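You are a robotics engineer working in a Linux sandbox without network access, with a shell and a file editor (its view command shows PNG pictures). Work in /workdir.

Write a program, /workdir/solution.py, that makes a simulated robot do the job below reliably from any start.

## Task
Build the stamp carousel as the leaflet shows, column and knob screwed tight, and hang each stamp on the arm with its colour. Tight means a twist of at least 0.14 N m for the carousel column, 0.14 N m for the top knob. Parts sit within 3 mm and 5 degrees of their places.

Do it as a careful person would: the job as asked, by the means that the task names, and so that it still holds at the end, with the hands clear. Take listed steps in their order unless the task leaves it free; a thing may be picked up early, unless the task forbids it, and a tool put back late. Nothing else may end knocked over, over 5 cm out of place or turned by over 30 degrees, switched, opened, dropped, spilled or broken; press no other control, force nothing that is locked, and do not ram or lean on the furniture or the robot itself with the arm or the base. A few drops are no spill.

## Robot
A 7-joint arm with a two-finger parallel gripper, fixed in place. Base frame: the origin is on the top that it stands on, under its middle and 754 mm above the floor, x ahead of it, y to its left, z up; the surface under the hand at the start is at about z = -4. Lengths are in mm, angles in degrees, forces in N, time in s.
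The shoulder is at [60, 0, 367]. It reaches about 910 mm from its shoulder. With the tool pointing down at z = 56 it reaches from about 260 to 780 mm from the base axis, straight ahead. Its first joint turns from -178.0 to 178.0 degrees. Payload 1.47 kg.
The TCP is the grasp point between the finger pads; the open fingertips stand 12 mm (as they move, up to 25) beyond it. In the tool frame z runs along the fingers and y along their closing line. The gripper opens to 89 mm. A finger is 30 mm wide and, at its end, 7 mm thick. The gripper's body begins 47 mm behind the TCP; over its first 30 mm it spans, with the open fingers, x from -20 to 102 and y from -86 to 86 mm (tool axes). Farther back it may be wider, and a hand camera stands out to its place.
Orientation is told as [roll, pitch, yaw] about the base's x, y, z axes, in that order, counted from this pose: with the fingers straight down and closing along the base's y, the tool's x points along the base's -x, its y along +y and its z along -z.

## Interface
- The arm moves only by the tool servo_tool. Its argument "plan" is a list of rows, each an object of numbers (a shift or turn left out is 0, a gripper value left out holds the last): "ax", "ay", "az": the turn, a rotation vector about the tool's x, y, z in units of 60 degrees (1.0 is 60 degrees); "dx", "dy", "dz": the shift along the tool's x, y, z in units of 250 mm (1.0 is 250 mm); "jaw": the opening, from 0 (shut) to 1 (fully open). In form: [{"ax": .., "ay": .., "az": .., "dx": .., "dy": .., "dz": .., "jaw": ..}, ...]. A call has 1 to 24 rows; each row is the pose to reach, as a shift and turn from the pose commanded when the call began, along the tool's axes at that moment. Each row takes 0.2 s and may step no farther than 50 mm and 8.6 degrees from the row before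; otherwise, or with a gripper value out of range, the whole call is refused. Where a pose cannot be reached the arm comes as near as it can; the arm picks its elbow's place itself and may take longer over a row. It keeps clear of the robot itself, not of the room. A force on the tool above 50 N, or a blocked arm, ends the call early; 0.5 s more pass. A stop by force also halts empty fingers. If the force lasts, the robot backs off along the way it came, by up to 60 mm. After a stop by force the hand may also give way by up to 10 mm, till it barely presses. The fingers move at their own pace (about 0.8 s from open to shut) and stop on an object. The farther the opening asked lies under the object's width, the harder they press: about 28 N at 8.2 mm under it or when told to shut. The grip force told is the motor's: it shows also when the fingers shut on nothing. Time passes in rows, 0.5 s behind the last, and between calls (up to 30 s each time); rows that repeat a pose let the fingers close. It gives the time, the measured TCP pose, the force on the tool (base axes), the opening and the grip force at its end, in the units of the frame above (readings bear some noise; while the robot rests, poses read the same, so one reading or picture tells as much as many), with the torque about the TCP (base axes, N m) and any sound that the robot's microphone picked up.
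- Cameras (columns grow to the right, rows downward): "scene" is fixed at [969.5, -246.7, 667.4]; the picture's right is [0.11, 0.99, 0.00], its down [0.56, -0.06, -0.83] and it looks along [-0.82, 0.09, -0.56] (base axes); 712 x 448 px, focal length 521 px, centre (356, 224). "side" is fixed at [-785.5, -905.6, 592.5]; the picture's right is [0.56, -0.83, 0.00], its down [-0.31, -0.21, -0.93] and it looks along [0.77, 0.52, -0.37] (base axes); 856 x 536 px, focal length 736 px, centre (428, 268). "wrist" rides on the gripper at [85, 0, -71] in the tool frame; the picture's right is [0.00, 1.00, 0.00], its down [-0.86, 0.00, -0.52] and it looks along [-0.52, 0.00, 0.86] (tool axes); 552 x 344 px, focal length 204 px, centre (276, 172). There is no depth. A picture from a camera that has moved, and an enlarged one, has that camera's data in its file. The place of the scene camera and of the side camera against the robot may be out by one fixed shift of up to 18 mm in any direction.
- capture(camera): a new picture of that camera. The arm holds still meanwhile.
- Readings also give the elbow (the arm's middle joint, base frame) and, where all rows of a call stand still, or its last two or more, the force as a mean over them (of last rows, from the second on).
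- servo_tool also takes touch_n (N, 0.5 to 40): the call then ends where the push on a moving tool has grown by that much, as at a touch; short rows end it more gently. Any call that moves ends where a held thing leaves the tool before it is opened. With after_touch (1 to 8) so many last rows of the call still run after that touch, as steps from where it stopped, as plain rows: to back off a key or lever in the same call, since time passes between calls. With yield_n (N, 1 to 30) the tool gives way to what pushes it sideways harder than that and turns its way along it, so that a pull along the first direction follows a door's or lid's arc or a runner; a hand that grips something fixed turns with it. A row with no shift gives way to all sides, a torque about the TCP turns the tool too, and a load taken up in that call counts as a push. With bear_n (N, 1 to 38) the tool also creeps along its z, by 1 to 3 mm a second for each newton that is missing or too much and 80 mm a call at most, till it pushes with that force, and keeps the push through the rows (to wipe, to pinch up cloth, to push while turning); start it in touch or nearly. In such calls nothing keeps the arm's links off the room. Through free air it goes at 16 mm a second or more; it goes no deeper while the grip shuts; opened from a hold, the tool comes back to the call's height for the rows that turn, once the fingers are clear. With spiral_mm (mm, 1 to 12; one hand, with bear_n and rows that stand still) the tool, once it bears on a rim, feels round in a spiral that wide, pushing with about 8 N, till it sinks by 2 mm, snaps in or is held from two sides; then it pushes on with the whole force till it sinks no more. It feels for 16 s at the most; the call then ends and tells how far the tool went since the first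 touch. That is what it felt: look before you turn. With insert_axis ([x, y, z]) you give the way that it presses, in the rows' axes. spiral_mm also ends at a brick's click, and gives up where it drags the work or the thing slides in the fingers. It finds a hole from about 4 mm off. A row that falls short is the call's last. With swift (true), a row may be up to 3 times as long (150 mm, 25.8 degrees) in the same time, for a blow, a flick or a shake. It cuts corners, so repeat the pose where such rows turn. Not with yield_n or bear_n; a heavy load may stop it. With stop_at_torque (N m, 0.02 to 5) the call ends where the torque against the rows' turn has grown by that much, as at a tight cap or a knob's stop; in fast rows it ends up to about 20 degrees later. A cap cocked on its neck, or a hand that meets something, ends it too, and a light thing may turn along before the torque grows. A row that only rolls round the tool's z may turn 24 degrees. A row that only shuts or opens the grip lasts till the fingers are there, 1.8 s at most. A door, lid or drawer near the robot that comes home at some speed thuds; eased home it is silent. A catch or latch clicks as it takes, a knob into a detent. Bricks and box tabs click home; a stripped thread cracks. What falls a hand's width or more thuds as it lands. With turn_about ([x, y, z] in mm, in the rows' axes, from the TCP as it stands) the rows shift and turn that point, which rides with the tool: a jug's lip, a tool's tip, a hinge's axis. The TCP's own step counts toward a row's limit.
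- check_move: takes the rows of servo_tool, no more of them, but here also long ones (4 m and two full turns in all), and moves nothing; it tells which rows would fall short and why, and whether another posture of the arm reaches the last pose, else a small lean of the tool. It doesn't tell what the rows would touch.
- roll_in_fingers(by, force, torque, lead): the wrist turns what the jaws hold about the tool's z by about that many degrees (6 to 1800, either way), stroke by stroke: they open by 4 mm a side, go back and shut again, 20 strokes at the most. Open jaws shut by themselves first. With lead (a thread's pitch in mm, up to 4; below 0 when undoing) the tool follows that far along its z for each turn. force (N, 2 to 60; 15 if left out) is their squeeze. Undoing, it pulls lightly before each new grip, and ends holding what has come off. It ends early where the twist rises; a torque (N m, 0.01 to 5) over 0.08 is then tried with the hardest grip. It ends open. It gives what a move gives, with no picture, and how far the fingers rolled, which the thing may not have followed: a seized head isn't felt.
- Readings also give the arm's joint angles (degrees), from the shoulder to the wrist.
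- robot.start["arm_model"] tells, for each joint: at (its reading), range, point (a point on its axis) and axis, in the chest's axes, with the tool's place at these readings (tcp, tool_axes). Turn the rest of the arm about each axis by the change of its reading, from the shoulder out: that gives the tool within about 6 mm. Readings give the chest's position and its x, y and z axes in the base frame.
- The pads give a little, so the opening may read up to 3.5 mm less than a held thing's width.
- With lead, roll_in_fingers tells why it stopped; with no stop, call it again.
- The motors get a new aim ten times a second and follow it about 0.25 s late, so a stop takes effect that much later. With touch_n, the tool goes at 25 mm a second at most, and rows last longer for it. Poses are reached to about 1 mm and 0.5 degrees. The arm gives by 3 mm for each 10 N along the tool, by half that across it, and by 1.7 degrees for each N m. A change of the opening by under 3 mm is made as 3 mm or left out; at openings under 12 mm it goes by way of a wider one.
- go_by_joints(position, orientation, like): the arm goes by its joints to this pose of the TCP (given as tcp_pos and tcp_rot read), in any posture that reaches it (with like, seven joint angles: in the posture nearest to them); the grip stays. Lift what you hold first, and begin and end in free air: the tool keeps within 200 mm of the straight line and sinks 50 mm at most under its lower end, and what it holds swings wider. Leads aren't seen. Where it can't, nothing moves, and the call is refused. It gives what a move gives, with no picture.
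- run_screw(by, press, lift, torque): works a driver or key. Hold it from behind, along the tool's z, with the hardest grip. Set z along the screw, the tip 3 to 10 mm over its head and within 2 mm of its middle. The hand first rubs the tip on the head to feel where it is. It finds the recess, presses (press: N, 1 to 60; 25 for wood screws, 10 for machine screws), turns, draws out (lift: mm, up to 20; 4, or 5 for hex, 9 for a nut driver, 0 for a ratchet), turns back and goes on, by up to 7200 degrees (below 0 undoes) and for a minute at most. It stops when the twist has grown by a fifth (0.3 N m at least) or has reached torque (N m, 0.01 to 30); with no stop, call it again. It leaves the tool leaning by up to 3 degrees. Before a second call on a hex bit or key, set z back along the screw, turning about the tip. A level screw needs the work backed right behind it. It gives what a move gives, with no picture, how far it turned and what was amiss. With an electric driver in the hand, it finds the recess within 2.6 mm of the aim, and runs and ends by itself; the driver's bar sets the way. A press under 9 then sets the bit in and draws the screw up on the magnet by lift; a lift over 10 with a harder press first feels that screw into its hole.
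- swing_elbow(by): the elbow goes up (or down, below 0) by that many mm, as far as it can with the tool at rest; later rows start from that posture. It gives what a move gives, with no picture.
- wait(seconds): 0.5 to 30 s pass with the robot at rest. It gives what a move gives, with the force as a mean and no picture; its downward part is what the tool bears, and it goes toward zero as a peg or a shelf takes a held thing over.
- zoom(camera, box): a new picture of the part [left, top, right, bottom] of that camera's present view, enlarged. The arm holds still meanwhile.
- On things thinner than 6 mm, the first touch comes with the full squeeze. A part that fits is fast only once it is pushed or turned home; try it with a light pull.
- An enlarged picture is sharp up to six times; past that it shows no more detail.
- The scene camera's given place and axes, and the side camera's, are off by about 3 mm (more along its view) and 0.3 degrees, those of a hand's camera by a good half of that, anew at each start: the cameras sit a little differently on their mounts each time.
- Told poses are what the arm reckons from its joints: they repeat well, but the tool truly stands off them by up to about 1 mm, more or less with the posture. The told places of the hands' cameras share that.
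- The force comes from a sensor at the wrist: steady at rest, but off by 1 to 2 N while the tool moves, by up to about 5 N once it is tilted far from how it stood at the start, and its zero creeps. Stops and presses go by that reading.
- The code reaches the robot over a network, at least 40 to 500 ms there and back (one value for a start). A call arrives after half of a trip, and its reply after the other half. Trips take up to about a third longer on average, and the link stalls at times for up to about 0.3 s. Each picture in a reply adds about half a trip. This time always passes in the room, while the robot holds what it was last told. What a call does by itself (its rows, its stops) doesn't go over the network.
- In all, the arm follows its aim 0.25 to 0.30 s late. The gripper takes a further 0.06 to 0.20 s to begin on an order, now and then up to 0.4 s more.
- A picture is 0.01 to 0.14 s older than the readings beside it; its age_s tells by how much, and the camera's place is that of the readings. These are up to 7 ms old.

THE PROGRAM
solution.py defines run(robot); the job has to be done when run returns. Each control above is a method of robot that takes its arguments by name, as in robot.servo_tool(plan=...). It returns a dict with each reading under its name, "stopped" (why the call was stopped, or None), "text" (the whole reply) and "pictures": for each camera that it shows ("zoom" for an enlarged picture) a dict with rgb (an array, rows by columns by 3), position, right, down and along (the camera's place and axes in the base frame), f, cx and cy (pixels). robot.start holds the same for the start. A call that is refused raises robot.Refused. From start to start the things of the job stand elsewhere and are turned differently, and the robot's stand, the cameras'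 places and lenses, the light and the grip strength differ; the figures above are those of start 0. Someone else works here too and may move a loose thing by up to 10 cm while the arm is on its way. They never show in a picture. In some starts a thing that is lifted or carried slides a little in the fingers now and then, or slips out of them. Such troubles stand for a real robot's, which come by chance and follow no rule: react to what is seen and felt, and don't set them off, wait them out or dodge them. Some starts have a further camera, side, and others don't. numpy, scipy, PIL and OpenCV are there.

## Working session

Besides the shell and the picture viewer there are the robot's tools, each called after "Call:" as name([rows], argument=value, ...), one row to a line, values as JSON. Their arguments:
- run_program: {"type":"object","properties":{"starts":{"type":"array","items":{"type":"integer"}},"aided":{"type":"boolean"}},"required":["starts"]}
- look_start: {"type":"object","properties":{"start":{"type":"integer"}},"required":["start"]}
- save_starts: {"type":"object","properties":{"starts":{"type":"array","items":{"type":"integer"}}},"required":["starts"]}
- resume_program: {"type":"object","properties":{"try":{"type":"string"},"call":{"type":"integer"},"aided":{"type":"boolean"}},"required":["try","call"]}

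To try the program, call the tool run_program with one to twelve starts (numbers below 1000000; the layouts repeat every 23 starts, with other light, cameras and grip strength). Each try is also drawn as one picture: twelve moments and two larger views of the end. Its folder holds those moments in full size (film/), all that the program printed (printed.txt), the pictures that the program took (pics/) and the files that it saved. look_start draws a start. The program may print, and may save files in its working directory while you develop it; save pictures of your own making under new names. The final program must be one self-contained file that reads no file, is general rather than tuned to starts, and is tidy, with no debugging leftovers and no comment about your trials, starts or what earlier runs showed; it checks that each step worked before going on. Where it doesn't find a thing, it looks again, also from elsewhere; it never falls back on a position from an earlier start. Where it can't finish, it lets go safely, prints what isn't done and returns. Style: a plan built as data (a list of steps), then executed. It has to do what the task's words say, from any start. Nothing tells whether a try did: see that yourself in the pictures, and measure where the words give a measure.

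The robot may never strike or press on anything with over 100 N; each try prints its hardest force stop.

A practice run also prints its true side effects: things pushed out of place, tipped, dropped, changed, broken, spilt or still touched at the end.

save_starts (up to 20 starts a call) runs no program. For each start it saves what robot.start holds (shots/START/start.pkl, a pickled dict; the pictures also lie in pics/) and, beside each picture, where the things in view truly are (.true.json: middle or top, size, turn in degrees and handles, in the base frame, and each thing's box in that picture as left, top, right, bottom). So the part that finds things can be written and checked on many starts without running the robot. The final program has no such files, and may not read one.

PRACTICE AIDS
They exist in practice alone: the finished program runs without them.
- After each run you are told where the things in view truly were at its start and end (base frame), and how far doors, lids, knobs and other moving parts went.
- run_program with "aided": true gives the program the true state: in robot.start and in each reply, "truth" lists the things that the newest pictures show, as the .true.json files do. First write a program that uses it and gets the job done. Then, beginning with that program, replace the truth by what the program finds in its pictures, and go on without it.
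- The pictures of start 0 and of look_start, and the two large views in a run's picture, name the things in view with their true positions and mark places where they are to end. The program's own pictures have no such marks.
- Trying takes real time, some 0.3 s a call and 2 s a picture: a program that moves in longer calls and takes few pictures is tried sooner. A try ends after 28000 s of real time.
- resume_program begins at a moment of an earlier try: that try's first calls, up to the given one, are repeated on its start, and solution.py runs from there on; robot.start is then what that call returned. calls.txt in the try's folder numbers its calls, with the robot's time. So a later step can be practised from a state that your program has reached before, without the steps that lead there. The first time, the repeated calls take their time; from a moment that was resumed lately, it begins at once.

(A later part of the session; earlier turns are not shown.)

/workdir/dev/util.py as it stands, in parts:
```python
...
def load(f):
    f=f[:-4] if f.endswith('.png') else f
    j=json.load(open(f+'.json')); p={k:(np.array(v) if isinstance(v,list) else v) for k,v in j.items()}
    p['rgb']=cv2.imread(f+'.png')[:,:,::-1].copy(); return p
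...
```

```bash
cd /workdir; cat src/70_builder.py
```

```text
# ---------------------------------------------------------------- the work

SNUG, TIGHT_ENOUGH, TIGHT = 0.07, 0.16, 0.21  # twists in N m
CARRY_PACE = 20.0  # mm a row


class Builder:
    """Carries out the steps of the plan. Each one raises Trouble unless it has worked, and may be tried again."""

    def __init__(self, robot):
        self.arm = Arm(robot)
        self.scene = Scene(Camera(self.arm))
        self.planner = Planner(robot.start, self.scene)
        self.load = self.hold = None  # the part in the fingers, and the tool's pose in its frame
        self.route = Route(joints=self.arm.joints)
        self.way_out = [raised(self.arm.pose, max(0, LOOKOUT_HEIGHT - self.arm.pose[2, 3]))]

    # -- moving

    def try_move(self, path, **options):
        arrived = self.arm.follow(path, **options)
        self.track_load()
        return arrived

    def move(self, path, **options):
        if not self.try_move(path, **options):
            raise Trouble(self.arm.hitch)

    def track_load(self):
        part = self.load
        if part is None:
            return
        part.pose = self.arm.pose @ inv(self.hold)
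        if self.arm.gap < 4:
            self.load, place = None, self.scene.place_of(part.name)
            if norm((part.pose - place)[:2, 3]) < 12:
                part.mounted, part.pose = True, place
            else:
                self.scene.lose(part)
            raise Trouble(f"the {part.name} slipped out of the fingers")

    def leave(self):
        """Goes up from the work to travelling height."""
        while path := [pose for pose in self.way_out if pose[2, 3] > self.arm.pose[2, 3] - 4]:
            if self.try_move(path):
                break
            if self.arm.reading["stopped"]:
                raise Trouble(self.arm.hitch)
            self.way_out = path[1:]
        self.way_out = []
        if self.load is None and self.arm.gap < FULL_GAP - 3:
            self.arm.set_gap(FULL_GAP)

    def change_posture(self, route, stride):
        """Goes by the joints to the first pose of a route, so many degrees at a time; tells whether it got there."""
        start, goal = self.arm.joints, route.poses[0]
        stages = np.linspace(start, route.joints, 2 + int(abs(route.joints - start)[:6].max() / stride))[1:]
        poses = self.planner.chain.forward(stages)[0]
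        poses[:, 2, 3] = np.maximum(poses[:, 2, 3], min(goal[2, 3], self.arm.pose[2, 3]))
        for pose, joints in zip([*poses[:-1], goal], stages):
            arrived = self.arm.take_posture(pose, joints)
            self.track_load()
            if self.arm.hitch:
                raise Trouble(self.arm.hitch)
        return arrived

    def travel(self, route):
        """Goes to the first pose of a route, in its posture, or else most of the way along its shortcut."""
        if np.isinf(route.cost):
            self.planner.chain.daring += 0.15
            raise Trouble("there is no free way within the arm's reach")
        self.route = route
        if route.shortcut:
            self.move(route.shortcut[:-2], pace=CARRY_PACE)
            return
        self.leave()
        if not self.change_posture(route, 60) and not self.change_posture(route, 20):
            self.move(route.poses[:1])
            if np.isinf(self.planner.cost_from(self.arm.joints, route)):
                raise Trouble("the arm cannot take the posture for its route")

    def reach(self, parts, plan_route):
        """Gets over the place of a route that is still free when the hand is there."""
        for _ in range(4):
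            self.find(parts)
            self.travel(plan_route())
            if self.scene.review(self.route.poses[3][:3, 3], self.load):
                return
        raise Trouble("things keep changing places")

    def descend(self, part):
        """Goes down the route to the last pose before the work on a part."""
        if self.load is None:
            self.arm.set_gap(part.shape.width + OPENING)
        route = self.route
        way = [*(route.shortcut[-2:] or route.poses[1:2]), route.poses[2]]
        if not self.arm.can_follow([*way, *route.poses[3:]]):
            raise Trouble("the arm would fall short on its route")
        self.hold, self.way_out = route.hold, list(route.poses[2::-1])
        self.move(way, pace=CARRY_PACE if route.shortcut else 45)

    def rise(self):
        """Goes straight up from the end of the work, to where that can be seen."""
        self.way_out = list(self.route.poses[-2:])
        self.move([raised(self.arm.aim, 65)], pace=20)

    # -- looking

    def find(self, parts):
        """Looks for those of the parts that are missing, from one lookout after another."""
        lookouts = self.planner.lookouts(parts)
        while missing := [part.name for part in parts if not part.quality]:
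            route, thorough = next(lookouts, (None, None))
            if route is None:
                raise Trouble("not found: " + ", ".join(missing))
            if np.isfinite(route.cost):
                self.travel(route)
                self.scene.glance(thorough)
        for part in parts:
            self.scene.settle(part)

    def check_hold(self):
        """Sees how the load sits in the fingers; tells whether it showed."""
        part = self.load
        frame = part.pose @ pose_at(part.shape.handle * UP, yaw_of(self.hold @ FINGERS_DOWN) * UP)
        sighting = self.scene.sight(part, IN_FINGERS, frame)
        if sighting.quality < FOUND:
            slid = self.scene.sight(part, SLID_IN_FINGERS, frame)
            sighting = slid if slid.quality > sighting.quality + 0.1 else sighting
        if sighting.quality > 0.4:
            self.hold = inv(sighting.pose) @ sighting.view.tool
            self.track_load()
        return sighting.quality > 0.4

    def check_mounted(self, parts, gauges):
        """Sees where the carousel stands, by the gauges, and that the parts are on it, as far as any view shows them."""
        scene, exposed = self.scene, []
        for lookout in [None, *self.planner.lookouts_over(scene.foot.middle)[::-1]]:
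            if lookout:
                self.travel(lookout)
            gauges = [gauge for gauge in gauges if not scene.measure_carousel(scene.parts[gauge])]
            parts = [part for part in parts if gauges or not scene.measure(part)]
            exposed = [part for part in parts if part in exposed or scene.in_view(part, 0.35)]
            if not parts and not gauges:
                break
        if gauges or exposed:
            scene.lose(scene.foot if gauges else exposed[0])
            raise Trouble(f"the {gauges[0] if gauges else exposed[0].name} does not show in its place")

    # -- handling

    def shut_on(self, part):
        self.arm.set_gap(0)
        gap = self.arm.gap
        if abs(gap - part.shape.width) > 3.5:
            self.arm.set_gap(part.shape.width + OPENING)
            raise Trouble(f"the fingers shut to {gap} mm, which is not the width of the {part.name}")

    def grip(self, part):
        """Goes down the route and takes a part, with a look at it before each move."""
        self.descend(part)
        if self.scene.measure(part):
            near, grip = way_down(part.pose @ self.hold)
            self.way_out[0] = near
            if not self.try_move([near, grip], pace=5, touch_n=6) and apart(self.arm.pose, grip)[0] > 3:
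                raise Trouble(self.arm.hitch)
            if self.scene.measure(part) and apart(part.pose @ self.hold, grip)[0] < 5:
                self.shut_on(part)
                self.load = part
                return
        if not part.mounted:
            part.quality = 0
        raise Trouble(f"the {part.name} is not where it was")

    def bring(self, part):
        """Fetches a part to the carousel; gives the tool's poses that take it the rest of the way."""
        def to_place():
            route = self.planner.to_carry(part, self.hold, self.arm.aim, self.arm.joints) if fetch else Route()
            if route.shortcut and self.arm.can_follow([*route.shortcut, *route.poses[2:]]):
                return route
            return cheapest(self.planner.to_deliver(part, self.hold))

        fetch = self.load is not part
        if fetch:
            self.put_aside()
            self.reach([self.scene.foot, part], lambda: self.planner.to_take(part))
            self.grip(part)
            lift = way_up(part, self.arm.aim)
            self.way_out = [*lift, *self.route.poses[-2:]]
            self.move(lift, pace=10)
        if not cheap(self.planner.to_deliver(part, self.hold)):
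            self.put_aside()
            raise Trouble(f"the {part.name} cannot go to its place as it was held")
        self.reach([self.scene.foot], to_place)
        self.descend(part)
        if not self.check_hold():
            raise Trouble(f"the {part.name} does not show in the fingers")
        if apart(self.hold, self.route.hold)[1] > 8:
            raise Trouble(f"the {part.name} has turned in the fingers")
        if not self.scene.confirm_carousel():
            raise Trouble("the carousel is not where it was")
        way = self.scene.place_of(part.name) @ way_in(part.name) @ self.hold
        self.move(way[:1], pace=10)
        self.way_out[0] = way[0]
        return way

    def let_go(self, mounted=True):
        """Leaves the load where it is."""
        part, self.load = self.load, None
        self.arm.set_gap(part.shape.width + OPENING)
        part.mounted = mounted
        if mounted:
            part.pose = self.scene.place_of(part.name)
        self.rise()

    def put_aside(self):
        """Sets the load, if there is one, down on the desk."""
        part = self.load
        if part is None:
            return
        self.reach([], lambda: self.planner.to_set_down(part, self.hold))
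        self.descend(part)
        rest = self.route.poses[3] @ inv(self.hold)
        self.check_hold()
        if self.try_move(way_down(raised(rest, -10) @ self.hold), pace=2, touch_n=3):
            raise Trouble(f"the {part.name} does not meet the desk")
        self.let_go(mounted=False)

    def shift_stamp(self, part, place):
        """Takes a hanging stamp by its head and moves it to a place close by; its wheel follows."""
        self.travel(self.planner.to_shift(part))
        self.grip(part)
        self.try_move([shifted(self.arm.aim, (place - part.pose)[:3, 3] * (1, 1, 0))], pace=1, touch_n=4)
        self.let_go()

    # -- turning

    def turn_wheel(self, name, angle):
        """Pushes a wheel round, anticlockwise, with the open fingers astride one of its forks."""
        wheel = self.scene.parts[name]
        self.reach([self.scene.foot], lambda: self.planner.to_push_round(wheel, angle))
        planned = self.scene.place_of(name)
        self.descend(wheel)
        if not self.scene.measure_carousel(wheel):
            raise Trouble(f"the {name} does not show in its place")
        self.try_move(self.scene.place_of(name) @ inv(planned) @ self.route.poses[2:-2], pace=4, turn_pace=3, touch_n=6)
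        self.rise()
        self.check_mounted([], [name])
        P('TURNED', name, angle, yaw_of(inv(planned) @ self.scene.place_of(name)))  #DEV

    def swing_back(self, part, start):
        self.arm.set_gap(part.shape.width + OPENING)
        self.arm.roll(30 - (yaw_of(inv(start) @ self.arm.aim) + 30) % 360)
        self.move([start], pace=5)

    def run_down(self, part, start):
        """Turns a part along its thread until it is snug; gives the start of a stroke, centred by feel."""
        for _ in range(int(THREAD_LENGTH[part.name] / THREAD_PITCH * 360 / STROKE) + 4):
            idle = self.arm.force
            self.shut_on(part)
            free = self.arm.roll(STROKE, 8, THREAD_PITCH, stop_at_torque=SNUG)
            start = shifted(start, (self.arm.force - idle) * GIVE * (0.7, 0.7, 0))
            self.swing_back(part, start)
            if not free:
                return start
        raise Trouble(f"the {part.name} turns without getting snug")

    def wrench(self, part, start):
        """Twists a snug part while bearing down on it, so that the foot stays put; gives the twist reached."""
        self.arm.rest()
        idle_force, idle_twist, twists = self.arm.force, self.arm.twist, [0]
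        if part.shape is COLUMN:
            if self.try_move([raised(start, -14)], pace=0.7, touch_n=3):
                raise Trouble("the palm does not meet the column")
            self.arm.bear(idle_force + 10 * UP)
        self.shut_on(part)
        gripped = self.arm.pose
        for press in np.linspace(15, 30, 10):
            if (self.arm.force - idle_force)[2] < press - 4 and apart(gripped, self.arm.pose)[0] < 2.5:
                self.arm.bear(idle_force + press * UP)
            self.arm.roll(3 + 50 * (TIGHT - twists[-1]), 3)
            twists.append(self.arm.twist - idle_twist)
            loose = len(twists) > 3 and max(twists) < SNUG
            if loose or twists[-1] >= TIGHT or TIGHT_ENOUGH + 0.01 < twists[-1] <= twists[-2]:
                break
        P('TWIST', np.round(twists, 2))  #DEV
        self.try_move([shifted(self.arm.aim, (self.arm.pose - self.arm.aim)[:3, 3])])
        self.swing_back(part, start)
        return max(twists)

    # -- the steps

    def survey(self):
        self.leave()
        if not self.scene.camera.calibrate():
            self.travel(self.planner.lookout(bearing(self.arm.pose[:3, 3]) - 20, 430, 0))
            raise Trouble("the fingers do not show in the hand camera")
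        self.find(list(self.scene.parts.values()))
        self.scene.note_board()
        self.planner.note_bounds()
        self.planner.choose_yaw()

    def start_thread(self, name):
        part = self.scene.parts[name]
        if not part.mounted:
            on_stud = self.bring(part)[1]
            self.arm.rest()
            hanging = self.arm.force[2]
            if self.try_move([raised(on_stud, -5)], pace=1, touch_n=3):
                raise Trouble(f"the {name} met nothing")
            axis = self.scene.place_of(name)
            pressed = raised(on_stud, (self.arm.pose - on_stud)[2, 3] - 1.8)
            self.try_move(axis @ spin(np.linspace(0, -FIRST_TURN, 16)) @ inv(axis) @ pressed)
            seated = raised(self.arm.aim, (self.arm.pose - self.arm.aim)[2, 3])
            self.try_move([raised(seated, 3.5)])
            self.arm.rest()
            pull = hanging - self.arm.force[2]
            self.try_move([seated])
            P('PULL', pull, 'height', (part.pose - self.scene.place_of(name))[2, 3])  #DEV
            if pull < 2:
                raise Trouble(f"the thread of the {name} has not caught")
            self.let_go()
        self.check_mounted([part], [])

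    def tighten(self, name):
        part = self.scene.parts[name]
        self.reach([self.scene.foot], lambda: self.planner.to_turn(part))
        self.descend(part)
        if not self.scene.measure(part):
            raise Trouble(f"the {name} does not show in its place")
        start = self.route.poses[3].copy()
        start[:2, 3] = carry(part.pose, part.shape.height * UP)[:2]
        self.move(way_down(start), pace=5, touch_n=8)
        twist = self.wrench(part, self.run_down(part, start))
        self.move([raised(self.arm.aim, 95 if part.shape is COLUMN else 65)], pace=20)
        self.check_mounted([], [name if part.shape is COLUMN else "small wheel"])
        if twist < TIGHT_ENOUGH:
            raise Trouble(f"the {name} takes a twist of only {twist:.2f} N m")

    def slide_on(self, name):
        part = self.scene.parts[name]
        if not part.mounted:
            over, seat = self.bring(part)
            self.try_move([raised(over, -24)], pace=1.2, touch_n=4)
            for _ in range(4):
                if self.arm.hitch:
                    self.arm.feel_down()
                self.try_move([raised(self.arm.aim, (seat - self.arm.aim)[2, 3])], pace=4, touch_n=6)
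                if self.arm.pose[2, 3] < seat[2, 3] + 3:
                    break
            else:
                raise Trouble(f"the {name} sticks on the column")
            self.let_go()
        self.check_mounted([part], [])
        self.check_mounted([], [name if part.shape.seat else "column"])

    def hang(self, name):
        part, wheel = self.scene.parts[name], FORKS[name][0]
        if not part.mounted:
            if self.load is None and (angle := self.planner.turn_to_hang(part)):
                self.turn_wheel(wheel, angle)
            inside = self.bring(part)[1]
            self.move([inside], pace=3, touch_n=4)
            self.way_out.insert(0, inside)
            tips = carry(self.hold, grid((-15, 15), [0], [fingertip(part.shape.width)]))
            seat = raised(self.scene.place_of(name), max(0, STAMP_HANGS_AT + 1 - tips[:, 2].min()))
            if not self.try_move([seat @ self.hold], pace=1.5, touch_n=3):
                self.move([raised(self.arm.aim, 1)])
            self.let_go()
        self.check_mounted([part], [wheel])
        place = self.scene.place_of(name)
        P('HUNG', name, (inv(place) @ part.pose)[:3, 3], np.round(list(self.scene.yaws.values()), 1))  #DEV
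        if norm((part.pose - place)[:2, 3]) > 2.5:
            self.shift_stamp(part, place)
            raise Trouble(f"the {name} was off its seat")

    def inspect(self):
        """Sees that all stamps still hang and that the wheels' arms lie over each other, and mends that."""
        scene, stamps = self.scene, [self.scene.parts[name] for name in FORKS]
        for stamp in stamps:
            if not stamp.mounted:
                self.hang(stamp.name)
        self.find([scene.foot])
        self.travel(self.planner.lookouts_over(scene.foot.middle)[0])
        self.check_mounted(stamps, list(ARM_COLOURS))
        lag = wrapped(scene.yaws["large wheel"] - scene.yaws["small wheel"])
        P('LAG', lag)  #DEV
        if abs(lag) > 3.5:
            self.turn_wheel("small wheel", np.clip(lag, -90, 90))
            raise Trouble("the wheels were out of line")

    def withdraw(self):
        self.put_aside()
        self.leave()
```

```bash
cd /workdir; cat src/80_plan.py; cat dev/hooks.py dev/inject.py dev/p5.py dev/p6.py dev/ed.py mk lg sm tb; wc src/*.py
```

```text
# ---------------------------------------------------------------- the plan

TRIES = 9


@dataclass(frozen=True)
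class Step:
    text: str
    action: object
    arguments: tuple = ()


def build_plan():
    """The leaflet's steps in its order, with a look round before and after."""
    plan = [Step("find the parts", Builder.survey)]
    for name in ORDER:
        if name in THREAD_LENGTH:
            actions = {"screw on": Builder.start_thread, "tighten": Builder.tighten}
        else:
            actions = {"hang": Builder.hang} if name in FORKS else {"slide on": Builder.slide_on}
        plan += [Step(f"{verb} the {name}", action, (name,)) for verb, action in actions.items()]
    return plan + [Step("inspect the carousel", Builder.inspect), Step("take the hand away", Builder.withdraw)]


def attempt(builder, step):
    """Tries a step until it has worked, now and then with a new grip; gives the last trouble if it never has."""
    builder.planner.start_afresh()
    for tried in range(TRIES):
        P('STEP', step.text.replace(' the ', ' '))  #DEV
        try:
            if tried % 3 == 0:
                builder.put_aside()
            step.action(builder, *step.arguments)
            return None
        except (Trouble, builder.arm.robot.Refused) as error:
            trouble = error
            P('TROUBLE', trouble); print(step.text, '-', str(trouble)[:70])  #DEV
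            builder.planner.shunned.append(builder.route.joints)
    return trouble


def run(robot):
    builder, plan = Builder(robot), build_plan()
    for done, step in enumerate(plan):
        if _skip(builder, done): continue  #DEV
        trouble = attempt(builder, step)
        if trouble:
            print(f"Stopped: {trouble}.")
            print("Not done:", "; ".join(step.text for step in plan[done:-1] or [step]))
            attempt(builder, plan[-1])
            return
import time as _t, pickle as _pk
_L=open('log.txt','w'); _T0=_t.time(); _S={}
np.set_printoptions(precision=2,suppress=True,linewidth=200)
def P(*a): print('%4.0f'%(_t.time()-_T0),*a,file=_L,flush=True)
def _nm(sh): return {LARGE_STAMP:'Lstamp',SMALL_STAMP:'Sstamp'}.get(sh) or next((k for k,v in SHAPES.items() if v is sh),'fingers')
def _ps(p): return '%s tilt %.1f yaw %.1f'%(p[:3,3].round(1),tilt_of(p),yaw_of(p))
def _wrap(cls,name,after=None,before=None):
    f=cls.__dict__[name]; st=isinstance(f,staticmethod); f=getattr(cls,name)
    def g(*a,**k):
        if before: before(*a,**k)
        r=f(*a,**k)
        if after: after(r,*a,**k)
        return r
    setattr(cls,name,staticmethod(g) if st else g)
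_N=[0]; _FITS=[]; _ERR=[]
class _Rob:
    def __init__(s,r): s._r=r; s.start=_ST['start'] if _ST else r.start; s.Refused=r.Refused
    def __getattr__(s,n):
        f=getattr(s._r,n)
        def g(**k):
            _N[0]+=1
            try: r=f(**k)
            except s._r.Refused as e: _N[0]-=1; P('  #%d'%_N[0],n,'REFUSED',str(e)[:150],{a:np.round(b).tolist() for a,b in k.items() if a not in('plan','camera')}); raise
            if r.get('pictures') and 'truth' in r: _S['truth']=r['truth']
            if n=='check_move':
                if 'fall short' in r['text']: P('  #%d'%_N[0],'check',r['text'][:300].replace('\n',' '))
            elif 'tcp_pos' in r:
                P('  #%d'%_N[0],n[:5],'t',r['time'],r['tcp_pos'],'F',r.get('mean force',r['force']),'Tz',r['ft_torque'][2],'gap',r['finger_gap'],np.round(r['joint angles']).astype(int).tolist(),
                  {a:b for a,b in k.items() if a in('touch_n','stop_at_torque','bear_n')} or '',('STOP '+r['stopped'][:140]) if r['stopped'] else '',{a:r[a] for a in r if not a.startswith('stopped') and a not in('stopped','text','time','tcp_pos','tcp_rot','force','ft_torque','finger_gap','gripper_force','joint angles','elbow','chest position','chest axes','pictures','truth','mean force') and 'allow' not in a} or '')
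            return r
        return g
def _tr(shape,r):
    T=[t for t in _S.get('truth',()) if 'centre' in t and {'Lstamp':'stamp','Sstamp':'stamp'}.get(_nm(shape),_nm(shape)) in t['name']]
    if not T: return ''
    m=carry(r.pose,shape.middle); t=min(T,key=lambda t:norm(t['centre']-m))
    _S['tr']='E %s tt %s'%((m-t['centre']).round(1),t.get('tilt'))+(' ty %s'%t['yaw'] if shape.seat else '')
    return _S['tr']
def _fit(r,v,shape,pose,play,others=(),frame=None):
    P('    fit #%d'%_N[0],_nm(shape),'q %.2f'%r.quality,_ps(r.pose),_tr(shape,r))
    _FITS.append((_N[0],_nm(shape),v.tool,inv(v.tool)@v.camera,_S['arm'].gap,pose,play,[(o.name,o.pose) for o in others],frame,r.pose,r.quality,_S.get('tag')))
_wrap(View,'fit',lambda *a,**k:None if _S.get('loc') else _fit(*a,**k))
_wrap(View,'locate',lambda *a,**k:(_S.pop('loc'),_fit(*a,**k)),lambda *a,**k:_S.__setitem__('loc',1))
_wrap(Arm,'servo',lambda r,a,*x,**k:_ERR.append((_N[0],a.aim,a.pose,a.force)))
_wrap(Arm,'take_posture',lambda r,a,g,j:_ERR.append((-_N[0],g,a.pose,a.force)))
_wrap(Arm,'__init__',lambda r,a,rob:_S.__setitem__('arm',a))
_wrap(Scene,'examine',before=lambda s,sign,spot,th:P('   examine',_nm(sign.shapes[0]),spot.round()))
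_wrap(Scene,'enter',lambda r,s,v,sh,sg,o:P('   ENTER',r,[p.name for p in s.parts.values() if p.quality==sg.quality]))
_run=run
def run(robot):
    try: _run(_Rob(robot))
    except Exception:
        import traceback; P(traceback.format_exc()); raise
    finally: _pk.dump(_ERR,open('err.pkl','wb')); _pk.dump(_FITS,open('fits.pkl','wb')); P('END cpu',_t.process_time())
def _route(r,pl,part,*a):
    if not a: P('  route',part.name,'cost %.1f'%r.cost,*(('lean %.0f'%np.degrees(np.arcsin(-r.hold[2,0])),r.joints.round()) if r.cost<99 else ()))
_wrap(Planner,'to_take',_route); _wrap(Planner,'to_set_down',lambda r,pl,part,h:(P('SETDOWN'),_route(r,pl,part))); _wrap(Planner,'to_turn',_route)
_wrap(Builder,'check_hold',lambda r,b:P('HOLD',b.load.name,carry(inv(b.hold),b.load.shape.handle*UP)-carry(inv(_S['h']),b.load.shape.handle*UP),'turn',turn_of(inv(b.hold)@_S['h']),'q %.2f'%_FITS[-1][10],_S.get('tr','')),lambda b:_S.__setitem__('h',b.hold))
_wrap(Camera,'calibrate',lambda r,c:P('CAL',r,(c.mount-c.told_mount)[:3,3]))

import os as _os
_ST=_pk.load(open('/workdir/runs/'+_RESUME,'rb')) if _RESUME else None
def _skip(b,k):
    sc=b.scene; c=sc.camera
    if k>=_UNTIL: return True
    if _ST and k<_ST['k']: return True
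    if _ST and k==_ST['k']:
        for n,(po,q,m) in _ST['parts'].items(): p=sc.parts[n]; p.pose,p.quality,p.mounted=po,q,m
        sc.yaws,sc.board,c.mount,b.planner.bounds,b.planner.homes,b.way_out,b.arm.aim,b.arm.reading=_ST['rest']; _N[0]=_ST['n']
    _pk.dump(dict(k=k,n=_N[0],start=b.arm.robot.start,parts={n:(p.pose,p.quality,p.mounted) for n,p in sc.parts.items()},
       rest=(sc.yaws,sc.board,c.mount,b.planner.bounds,b.planner.homes,b.way_out,b.arm.aim,{a:v for a,v in b.arm.reading.items() if a!='pictures'})),open('s%d.pkl'%k,'wb'))
    P('STATE',k,'call',_N[0])
_wrap(Planner,'to_carry',lambda r,pl,part,*a:P('  carry cost %.1f'%r.cost,*(('h %.0f'%(r.shortcut[0][2,3]-r.hold[2,3]),) if r.shortcut else ())))
_wrap(Planner,'to_push_round',lambda r,pl,part,a:_route(r,pl,part))

_otravel=Builder.travel
def _travel(b,route):
    if 'drops' not in _S:
        _S['rng']=rng=np.random.default_rng(int(b.scene.camera.first['rgb'].sum()))
        _S['drops']=[*rng.choice(list(FORKS),1),*rng.choice(['large wheel','small wheel','knob','spacer'],1)]
    if route.shortcut and b.load.name in _S['drops']:
        _S['drops'].remove(b.load.name); k=_S['rng'].integers(1,5)
        b.route=route; b.move(route.shortcut[:k],pace=CARRY_PACE)
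        d,a=apart(b.arm.aim,route.shortcut[k+1]); n=int(max(d/20,a/8))+1
        rows=b.arm.rows(inv(b.arm.aim)@between(b.arm.aim,route.shortcut[k+1],np.arange(1,n+1)/n))
        for r in rows: r['jaw']=(b.load.shape.width+7)/89
        P('INJECT',b.load.name,b.load.middle); print('INJECT',b.load.name)
        b.arm.reading=b.arm.robot.servo_tool(plan=rows[:24]); b.arm.aim=b.arm.pose
        b.arm.set_gap(0); b.track_load()
    return _otravel(b,route)
Builder.travel=_travel
from p1 import *
for i in map(int,sys.argv[1:]):
    sc,pl=world(i); t0=time.time(); d=sc.foot.middle-pl.axis
    if all(sc.parts[w].quality for w in ARM_COLOURS): pl.choose_yaw()
    else: sc.yaws=dict.fromkeys(ARM_COLOURS,bearing(d)+45)
    row=[]
    for n in ORDER:
        p=sc.parts[n]
        if p.quality:
            if n in FORKS and (a:=pl.turn_to_hang(p)):
                w=FORKS[n][0]; row.append('<%d:%.0f>'%(a,pl.to_push_round(sc.parts[w],a).cost)); sc.yaws[w]+=a
                if w=='large wheel': sc.yaws['small wheel']+=a
                sc.move_carousel(sc.foot.pose[:3,3])
            r=pl.to_fetch(p)
            if r.cost<99:
                r2=pl.to_fetch_for_shortcut(p,r)
                j=r2.joints[None].copy()
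                for g in r2.poses[1:-2]: j,_=pl.chain.advance(g[None],j)
                c=pl.to_carry(p,r2.hold,r2.poses[-3],j[0])
                if r.cost>7 or c.cost>12: row.append('%s %.0f/%.0f'%(n[:3],r.cost,c.cost))
            else: row.append(n[:3]+' XX')
        p.quality=1; p.mounted=True; p.pose=sc.place_of(n)
        if n in THREAD_LENGTH: row.append('T%.0f'%pl.to_turn(p).cost)
    row.append('L%.0f'%pl.to_push_round(sc.parts['small wheel'],8).cost)
    print(i,'r%.0f'%(norm(d[:2])),' '.join(row),'%.0fs'%(time.time()-t0),flush=True)
from p1 import *
def restore(run,k):
    S=pickle.load(open(f'/workdir/runs/{run}/s{k}.pkl','rb')); sc=Scene(None)
    for n,(po,q,m) in S['parts'].items(): p=sc.parts[n]; p.pose,p.quality,p.mounted=po,q,m
    pl=Planner(S['start'],sc); sc.yaws,sc.board,_,pl.bounds,pl.homes=S['rest'][:5]; return sc,pl
if __name__=='__main__':
    sc,pl=restore('027_start39',11); p=sc.parts['knob']
    oa=Chain.advance
    def adv(s,g,j):
        o,c=oa(s,g,j); k=c.argmin(); print(len(g),np.isfinite(c).sum(),g[k,:3,3],j[k].round(),o[k].round(),c[k].round(1)); return o,c
    Chain.advance=adv
    print(pl.to_turn(p).cost)
def sub(p,*pairs):
    import glob
    p=glob.glob('/workdir/src/%s*'%p)[0] if p[0].isdigit() else p
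    s=open(p).read()
    for a,b in zip(pairs[::2],pairs[1::2]):
        if isinstance(a,tuple):
            i=s.index(a[0]); j=s.index(a[1],i+1) if a[1] else len(s); s=s[:i]+b+s[j:]
        else:
            assert s.count(a)==1,(p,a,s.count(a))
            s=s.replace(a,b)
    open(p,'w').write(s)
# mk [resume-state] [until-step]
(cat src/*.py; echo "_RESUME='$1'; _UNTIL=${2:-99}"; cat dev/hooks.py) > solution.py
python -m pyflakes solution.py 2>/dev/null | head; python -m py_compile solution.py
#!/bin/bash
# lg run from-pattern count
sed -n "/$2/,\$p" runs/$1/log.txt | sed "s/  */ /g; s/, /,/g; s/{\"joints allow.*}//; s/stopped in row/row/; s/the force on the tool changed by as much as was as.*/touch/; s/\[ /[/g" | sed "s|^ *[0-9]* ||; s|servo t [0-9.]* ||" | cut -c1-${4:-170} | head -${3:-40}
#!/bin/bash
# sm PREFIX PATTERN [width]: grep all runs with that prefix
for d in runs/$1_*; do echo "== $d $(grep -c . $d/log.txt) $(grep STEP $d/log.txt | tail -1)"; grep -E "$2" $d/log.txt | sed 's/  */ /g; s/\[ /[/g; s/, /,/g; s/stopped in row/row/; s/the force on the tool changed.*/touch/; s/the torque grew.*/torque/; s/; the commanded.*//' | cut -c1-${3:-140}; done
#!/bin/bash
# tr RUN before after [nth trouble] [width]
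n=$(grep -n TROUBLE runs/$1/log.txt | sed -n "${4:-1}p" | cut -d: -f1)
sed -n "$((n-$2)),$((n+$3))p" runs/$1/log.txt | sed 's/  */ /g; s/, /,/g; s/\[ /[/g; s/^ *[0-9]* //; s/servo t [0-9.]* //; s/stopped in row/row/; s/the force on the tool changed.*/touch/; s/Tz [-0-9.]* //' | cut -c1-${5:-125}
  128   465  3724 src/10_head.py
  181  1215  9062 src/20_parts.py
  246  1421 11967 src/30_robot.py
  240  1379 12004 src/40_view.py
  224  1347 11507 src/50_scene.py
  365  2466 20690 src/60_planner.py
  396  1735 18077 src/70_builder.py
   51   195  1881 src/80_plan.py
 1831 10223 88912 total
```

```bash
cd /workdir; for f in $(grep -l "slipped out" runs/*/log.txt); do if ! grep -q INJECT $f; then echo "== $f"; n=$(grep -n "slipped out" $f | cut -d: -f1); for k in $n; do sed -n "$((k-4)),${k}p" $f | grep -E "servo|go_by|TROUBLE" | sed 's/  */ /g; s/, /,/g; s/F \[[^]]*\] Tz [-0-9.]* //; s/ \[[-0-9,]*\] *$//' | cut -c1-150; done; fi; done
```

```text
== runs/021_start9/log.txt
 811 #243 servo t 550.4 [731.6,-474.8,76.1] gap 22.9
 813 #244 servo t 552.5 [730.9,-474.2,136.2] gap 22.9
 815 #245 servo t 555.2 [718.0,-463.9,338.8] gap 0.0 [-36,45,0,68,8,28,-11] STOP stopped in row 7: the held thing left the tool; the commanded pose is
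 815 TROUBLE the green stamp slipped out of the fingers
== runs/024_start40/log.txt
1159 #482 servo t 888.8 [-7.8,-560.6,68.0] gap 22.3
1161 #483 servo t 890.8 [-7.8,-559.9,126.6] gap 22.3
1164 #484 servo t 893.8 [-4.6,-526.4,384.6] gap 22.3
1166 #485 go_by t 895.9 [162.5,-467.6,402.6] gap 0.0 [-68,-1,-9,106,-3,74,-47] STOP the held thing left the tool; the commanded pose is now the measur
1166 TROUBLE the white stamp slipped out of the fingers
1319 #574 servo t 1047.6 [-8.0,-561.6,67.1] gap 23.2
1321 #575 servo t 1049.6 [-8.7,-560.3,126.8] gap 23.2
1324 #576 servo t 1052.7 [-4.1,-525.0,384.4] gap 23.2
1326 #577 go_by t 1055.1 [226.4,-416.3,434.4] gap 0.0 [-96,-7,26,106,4,80,-37] STOP the held thing left the tool; the commanded pose is now the measur
1326 TROUBLE the white stamp slipped out of the fingers
== runs/024_start42/log.txt
 448 #183 servo t 325.6 [221.3,-658.6,69.5] gap 22.7
 450 #184 servo t 327.7 [221.3,-658.3,128.8] gap 22.7
 454 #185 servo t 331.4 [194.0,-554.7,370.1] gap 0.0 [-74,19,-2,86,1,76,-92] STOP stopped in row 9: the held thing left the tool; the commanded pose i
 454 TROUBLE the yellow stamp slipped out of the fingers
== runs/024_start9/log.txt
1967 #636 servo t 1348.6 [584.4,-420.5,76.0] gap 23.1
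1969 #637 servo t 1350.6 [583.9,-421.0,134.8] gap 22.9
1971 #638 servo t 1353.6 [555.4,-397.7,350.6] gap 0.0 [-36,34,-4,65,2,80,5] STOP stopped in row 8: the held thing left the tool; the commanded pose is
1971 TROUBLE the orange stamp slipped out of the fingers
== runs/025_start42/log.txt
1009 #517 servo t 936.1 [287.2,-529.2,61.4] gap 22.4
1010 #518 servo t 938.2 [287.7,-529.6,121.0] gap 22.4
1013 #519 servo t 941.8 [266.6,-488.2,376.7] gap 22.4
1014 #520 go_by t 943.6 [404.6,-263.8,386.8] gap 0.0 [-38,-9,1,117,0,72,36] STOP the held thing left the tool; the commanded pose is now the measured 
1014 TROUBLE the white stamp slipped out of the fingers
== runs/025_start43/log.txt
 666 #313 servo t 500.5 [397.2,-394.7,61.4] gap 37.2 [-37,34,-15,128,-40,0,-113] {'touch_n': 6} 
 667 #315 servo t 502.2 [397.2,-394.2,60.5] gap 22.8
 669 #316 servo t 504.6 [397.1,-394.0,121.4] gap 0.0 [-44,23,-7,131,-37,9,-119] STOP stopped in row 7: the held thing left the tool; the commanded pos
 669 TROUBLE the red stamp slipped out of the fingers
== runs/027_start42/log.txt
 363 #294 servo t 504.1 [280.2,149.0,79.6] gap 17.1
 364 #295 servo t 506.1 [279.8,149.3,140.0] gap 17.1
 369 #297 servo t 511.6 [293.5,-49.0,298.9] gap 0.0 [-3,-49,-8,160,-6,69,-24] STOP stopped in row 19: the held thing left the tool; the commanded pose
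 369 TROUBLE the spacer slipped out of the fingers
```

```bash
cd /workdir; grep -nE "INJECT|TROUBLE|ENTER|STOP.*(50|force above|blocked)" runs/028_start48/log.txt | tail -22 | cut -c1-200; cat dev/p1.py; ls runs/028_start48 | head -30 | tr '\n' ' '
```

```text
51:  31    ENTER True ['orange stamp']
58:  35    ENTER True ['small wheel']
74:  52    ENTER True ['foot']
78:  54    ENTER True ['purple stamp']
107:  83    ENTER True ['large wheel']
121:  94    ENTER True ['spacer']
134: 102    ENTER True ['column']
137: 103    ENTER True ['knob']
358: 470 TROUBLE the arm would fall short on its route
486: 688 INJECT knob [ 92.55 219.98 240.16]
489: 692 TROUBLE the knob slipped out of the fingers
599: 812 TROUBLE not found: knob
712: 939 TROUBLE not found: knob
836:1072 TROUBLE not found: knob
964:1200 TROUBLE not found: knob
1093:1330 TROUBLE not found: knob
1204:1448 TROUBLE not found: knob
1293:1547    ENTER True ['knob']
1297:1569   #919 servo t 1605.6 [423.0, 87.6, 134.8] F [-1.2, 0.8, 0.6] Tz -0.1 gap 42.5 [1, 9, -2, 147, 65, 42, 38]  STOP stopped in row 7: the force on the tool passed its limit at 50 N (the reading
1298:1569 TROUBLE stopped in row 7: the force on the tool passed its limit at 50 N (the readings are from after the stop); the commanded pose is now the measured one
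1305:1594   #925 servo t 1626.3 [421.9, 86.7, 125.2] F [-1.4, 0.9, 0.5] Tz -0.1 gap 42.0 [-22, 11, 21, 148, 63, 38, 37]  STOP stopped in row 7: the force on the tool passed its limit at 50 N (the read
1306:1594 TROUBLE stopped in row 7: the force on the tool passed its limit at 50 N (the readings are from after the stop); the commanded pose is now the measured one
from v import *
from util import truth
ORDER=['column','large wheel','yellow stamp','green stamp','blue stamp','red stamp','spacer','small wheel','knob','white stamp','teal stamp','purple stamp','orange stamp']
def world(i):
    st=pickle.load(open(f'/workdir/shots/{i}/start.pkl','rb')); sc=Scene(None)
    for t in truth(i):
        if 'size' not in t or not shape_of(t): continue
        c=[p for p in sc.parts.values() if p.shape is shape_of(t) and not p.quality]
        if c: c[0].pose=pose_of(t); c[0].quality=1
    sc.foot.pose=pose_at(sc.foot.pose[:3,3])
    if sc.parts['spacer'].quality and sc.parts['column'].quality: sc.note_board(); [sc.settle(p) for p in sc.known()]
    pl=Planner(st,sc); pl.note_bounds(); return sc,pl
def lean_of(h): return round(float(np.degrees(np.arcsin(-h[2,0]))))
if __name__=='__main__':
  for i in map(int,sys.argv[1:]):
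    sc,pl=world(i); t0=time.time(); d=sc.foot.middle-pl.axis
    pl.choose_yaw(); row=["yaw %d %.0fs"%((sc.yaws["large wheel"]-bearing(d)+.1)%90,time.time()-t0)]
    for n in ORDER:
        p=sc.parts[n]
        if p.quality:
            r=pl.to_fetch(p)
            row.append('%s %.0f/%d'%(n[:3],r.cost,lean_of(r.hold)) if r.cost<99 else n[:3]+' XX')
        p.quality=1; p.mounted=True; p.pose=sc.place_of(n)
        if n in THREAD_LENGTH: row.append('T%.0f'%pl.to_turn(p).cost)
    print(i,'r%.0f az%.0f'%(norm(d[:2]),bearing(d)),' '.join(row),'%.0fs'%(time.time()-t0),flush=True)
calls.txt err.pkl film film.png fits.pkl log.txt pics printed.txt s0.pkl s1.pkl s10.pkl s2.pkl s3.pkl s4.pkl s5.pkl s6.pkl s7.pkl s8.pkl s9.pkl solution.py 
```

View /workdir/start0/pics/000_scene.png

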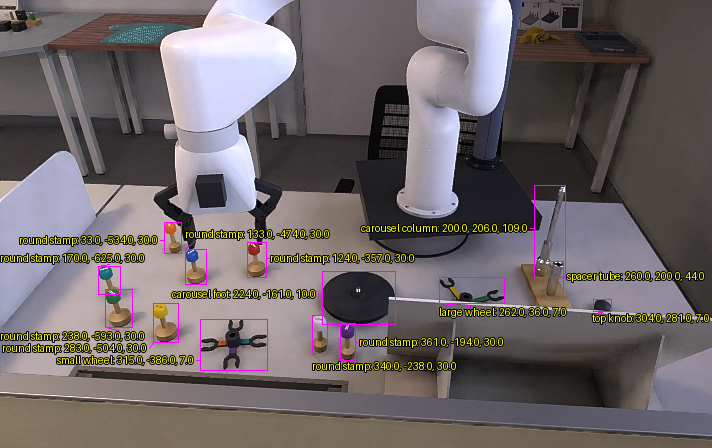

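```bash
cd /workdir; sed -n 1286,1297p runs/028_start48/log.txt | cut -c1-150; cat dev/show.py | head -30; cd dev; python show.py 028_start48 $(sed -n 1286,1293p ../runs/028_start48/log.txt | grep -o 'fit #[0-9]*' | tail -1 | tr -dc 0-9)
```

```text
1544   #912 go_by t 1585.2 [293.9, -298.8, 440.1] F [-1.0, 0.7, 0.7] Tz 0.04 gap 88.5 [-52, -29, 0, 129, 0, 68, 0]   
1545    examine knob [163.  92.  -2.]
1546     fit #914 knob q 0.00 [176.7 104.6  -2.3] tilt 0.0 yaw 0.0 E [  72.7  -94.4 -101.8] tt 0
1546     fit #914 knob q 0.00 [181.4  92.2  10.7] tilt 90.0 yaw 116.5 E [ 72.7 -97.4 -99.3] tt 0
1546    examine knob [426.  94.  -2.]
1547     fit #915 knob q 0.42 [429.8 100.   -1.9] tilt 6.6 yaw -0.0 E [ 325.1  -99.9 -101.5] tt 0
1547     fit #915 knob q 0.67 [426.5 104.    5.5] tilt 36.6 yaw -95.6 E [ 321.7 -101.2  -96.1] tt 0
1547    ENTER True ['knob']
1557   route knob cost 12.2 lean -0 [ -2. -15.  -4. 136.  40.  65.  70.]
1565   #916 go_by t 1600.7 [451.9, 83.8, 342.3] F [-1.2, 0.5, 0.7] Tz -0.09 gap 88.5 [-2, -15, -4, 136, 40, 65, 70]   
1567   #917 servo t 1602.6 [452.4, 83.4, 342.8] F [-1.02, 0.63, 0.52] Tz -0.08 gap 42.5 [-2, -15, -4, 136, 40, 65, 70]   
1569   #919 servo t 1605.6 [423.0, 87.6, 134.8] F [-1.2, 0.8, 0.6] Tz -0.1 gap 42.5 [1, 9, -2, 147, 65, 42, 38]  STOP stopped in row 7: the force on t
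"""show.py run N[:k] ... : overlay the fits made on picture N"""
from v import *
from util import load
def views(run):
    for f in pickle.load(open(run+'/fits.pkl','rb')): yield f
SH={'Lstamp':LARGE_STAMP,'Sstamp':SMALL_STAMP,'fingers':OpenFingers(),**SHAPES}
def pic_of(run,n):
    calls=[int(l.split()[0]) for l in open(run+'/calls.txt') if 'zoom' in l or 'capture' in l]
    files=sorted((f for f in glob.glob(run+'/pics/*.png') if '/000_' not in f),key=lambda f:int(f.split('/')[-1].split('_')[0]))
    return files[calls.index(n)]
def view_of(run,f):
    pic=load(pic_of(run,f[0])); return View(pic,f[2],f[3],finger_boxes(f[4]) if f[1]!='fingers' else ())
def others_of(f): return [Part(n,SHAPES[n],p) for n,p in f[7]]
if __name__=='__main__':
    ims=[];lab=[]
    for a in sys.argv[1:]:
        if 'start' in a: run='/workdir/runs/'+a; F=list(views(run)); continue
        n,_,k=a.partition(':'); c=[f for f in F if f[0]==int(n)]
        if not c: ims.append(cv2.imread(pic_of(run,int(n)))); lab.append(n); continue
        f=c[int(k)] if k else max(c,key=lambda f:f[10])
        v=view_of(run,f); v.image=255*(v.image/255)**.75
        ims.append(cv2.resize(draw(v,SH[f[1]],f[9],None,others_of(f),up=2),None,fx=.5,fy=.5,interpolation=cv2.INTER_AREA)); lab.append(f'{n} {f[1]} {f[10]:.2f}')
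    sheet(ims,'/workdir/dev/a.png',min(3,len(ims)),None,lab)
```

View /workdir/dev/a.png

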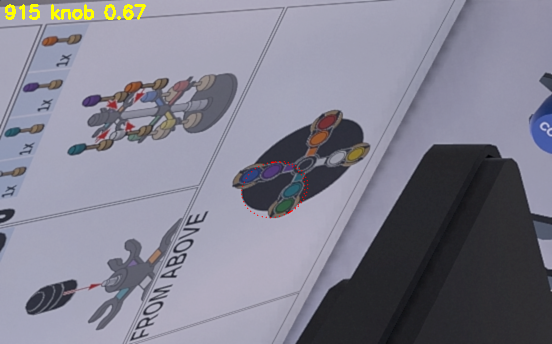

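```bash
cd /workdir; cat > dev/q1.py <<'E'
import glob,re,pickle,collections,numpy as np,sys
ent=collections.defaultdict(list); rev=collections.defaultdict(list)
for d in sorted(glob.glob('runs/%s_start*'%sys.argv[1])):
    try: F=pickle.load(open(d+'/fits.pkl','rb'))
    except Exception: continue
    L=open(d+'/log.txt').read().split('STATE 1 ')[0].split('\n'); qs=[]
    for l in L:
        if 'examine' in l: qs=[]
        m=re.search(r'fit #\d+ .* q ([\d.]+)',l)
        if m: qs.append(float(m.group(1)))
        m=re.search(r"ENTER True \['([a-z ]+)'",l)
        if m: ent[m.group(1) if 'stamp' not in m.group(1) else 'stamp'].append(max(qs))
    n0=max(int(x) for x in re.findall(r'#(\d+)',' '.join(L)))
    for f in F:
        if f[0]>n0 and f[2][2,3]>280 and f[9][2,3]<12 and f[8] is None and f[10]>0.3: rev[f[1]].append(f[10])
for D in ent,rev:
    for k,v in D.items(): print(k,len(v),np.quantile(v,[0,.05,.15,.3,.5]).round(2))
    print()
E
python dev/q1.py '02[4-8]'
```

```text
stamp 308 [0.73 0.77 0.82 0.87 0.9 ]
small wheel 38 [0.83 0.87 0.89 0.91 0.93]
foot 38 [0.8  0.86 0.89 0.91 0.93]
large wheel 38 [0.8  0.88 0.91 0.93 0.95]
knob 38 [0.67 0.73 0.81 0.82 0.88]
spacer 39 [0.67 0.69 0.7  0.73 0.8 ]
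column 38 [0.66 0.67 0.68 0.69 0.72]

column 43 [0.33 0.59 0.64 0.76 0.8 ]
large wheel 160 [0.3  0.31 0.32 0.36 0.94]
spacer 91 [0.31 0.4  0.69 0.78 0.84]
knob 632 [0.3  0.33 0.35 0.4  0.45]
foot 99 [0.89 0.93 0.97 0.99 1.  ]
small wheel 337 [0.3  0.42 0.77 0.8  0.89]
Lstamp 510 [0.3  0.31 0.34 0.41 0.88]
Sstamp 1225 [0.3  0.33 0.38 0.52 0.91]
```

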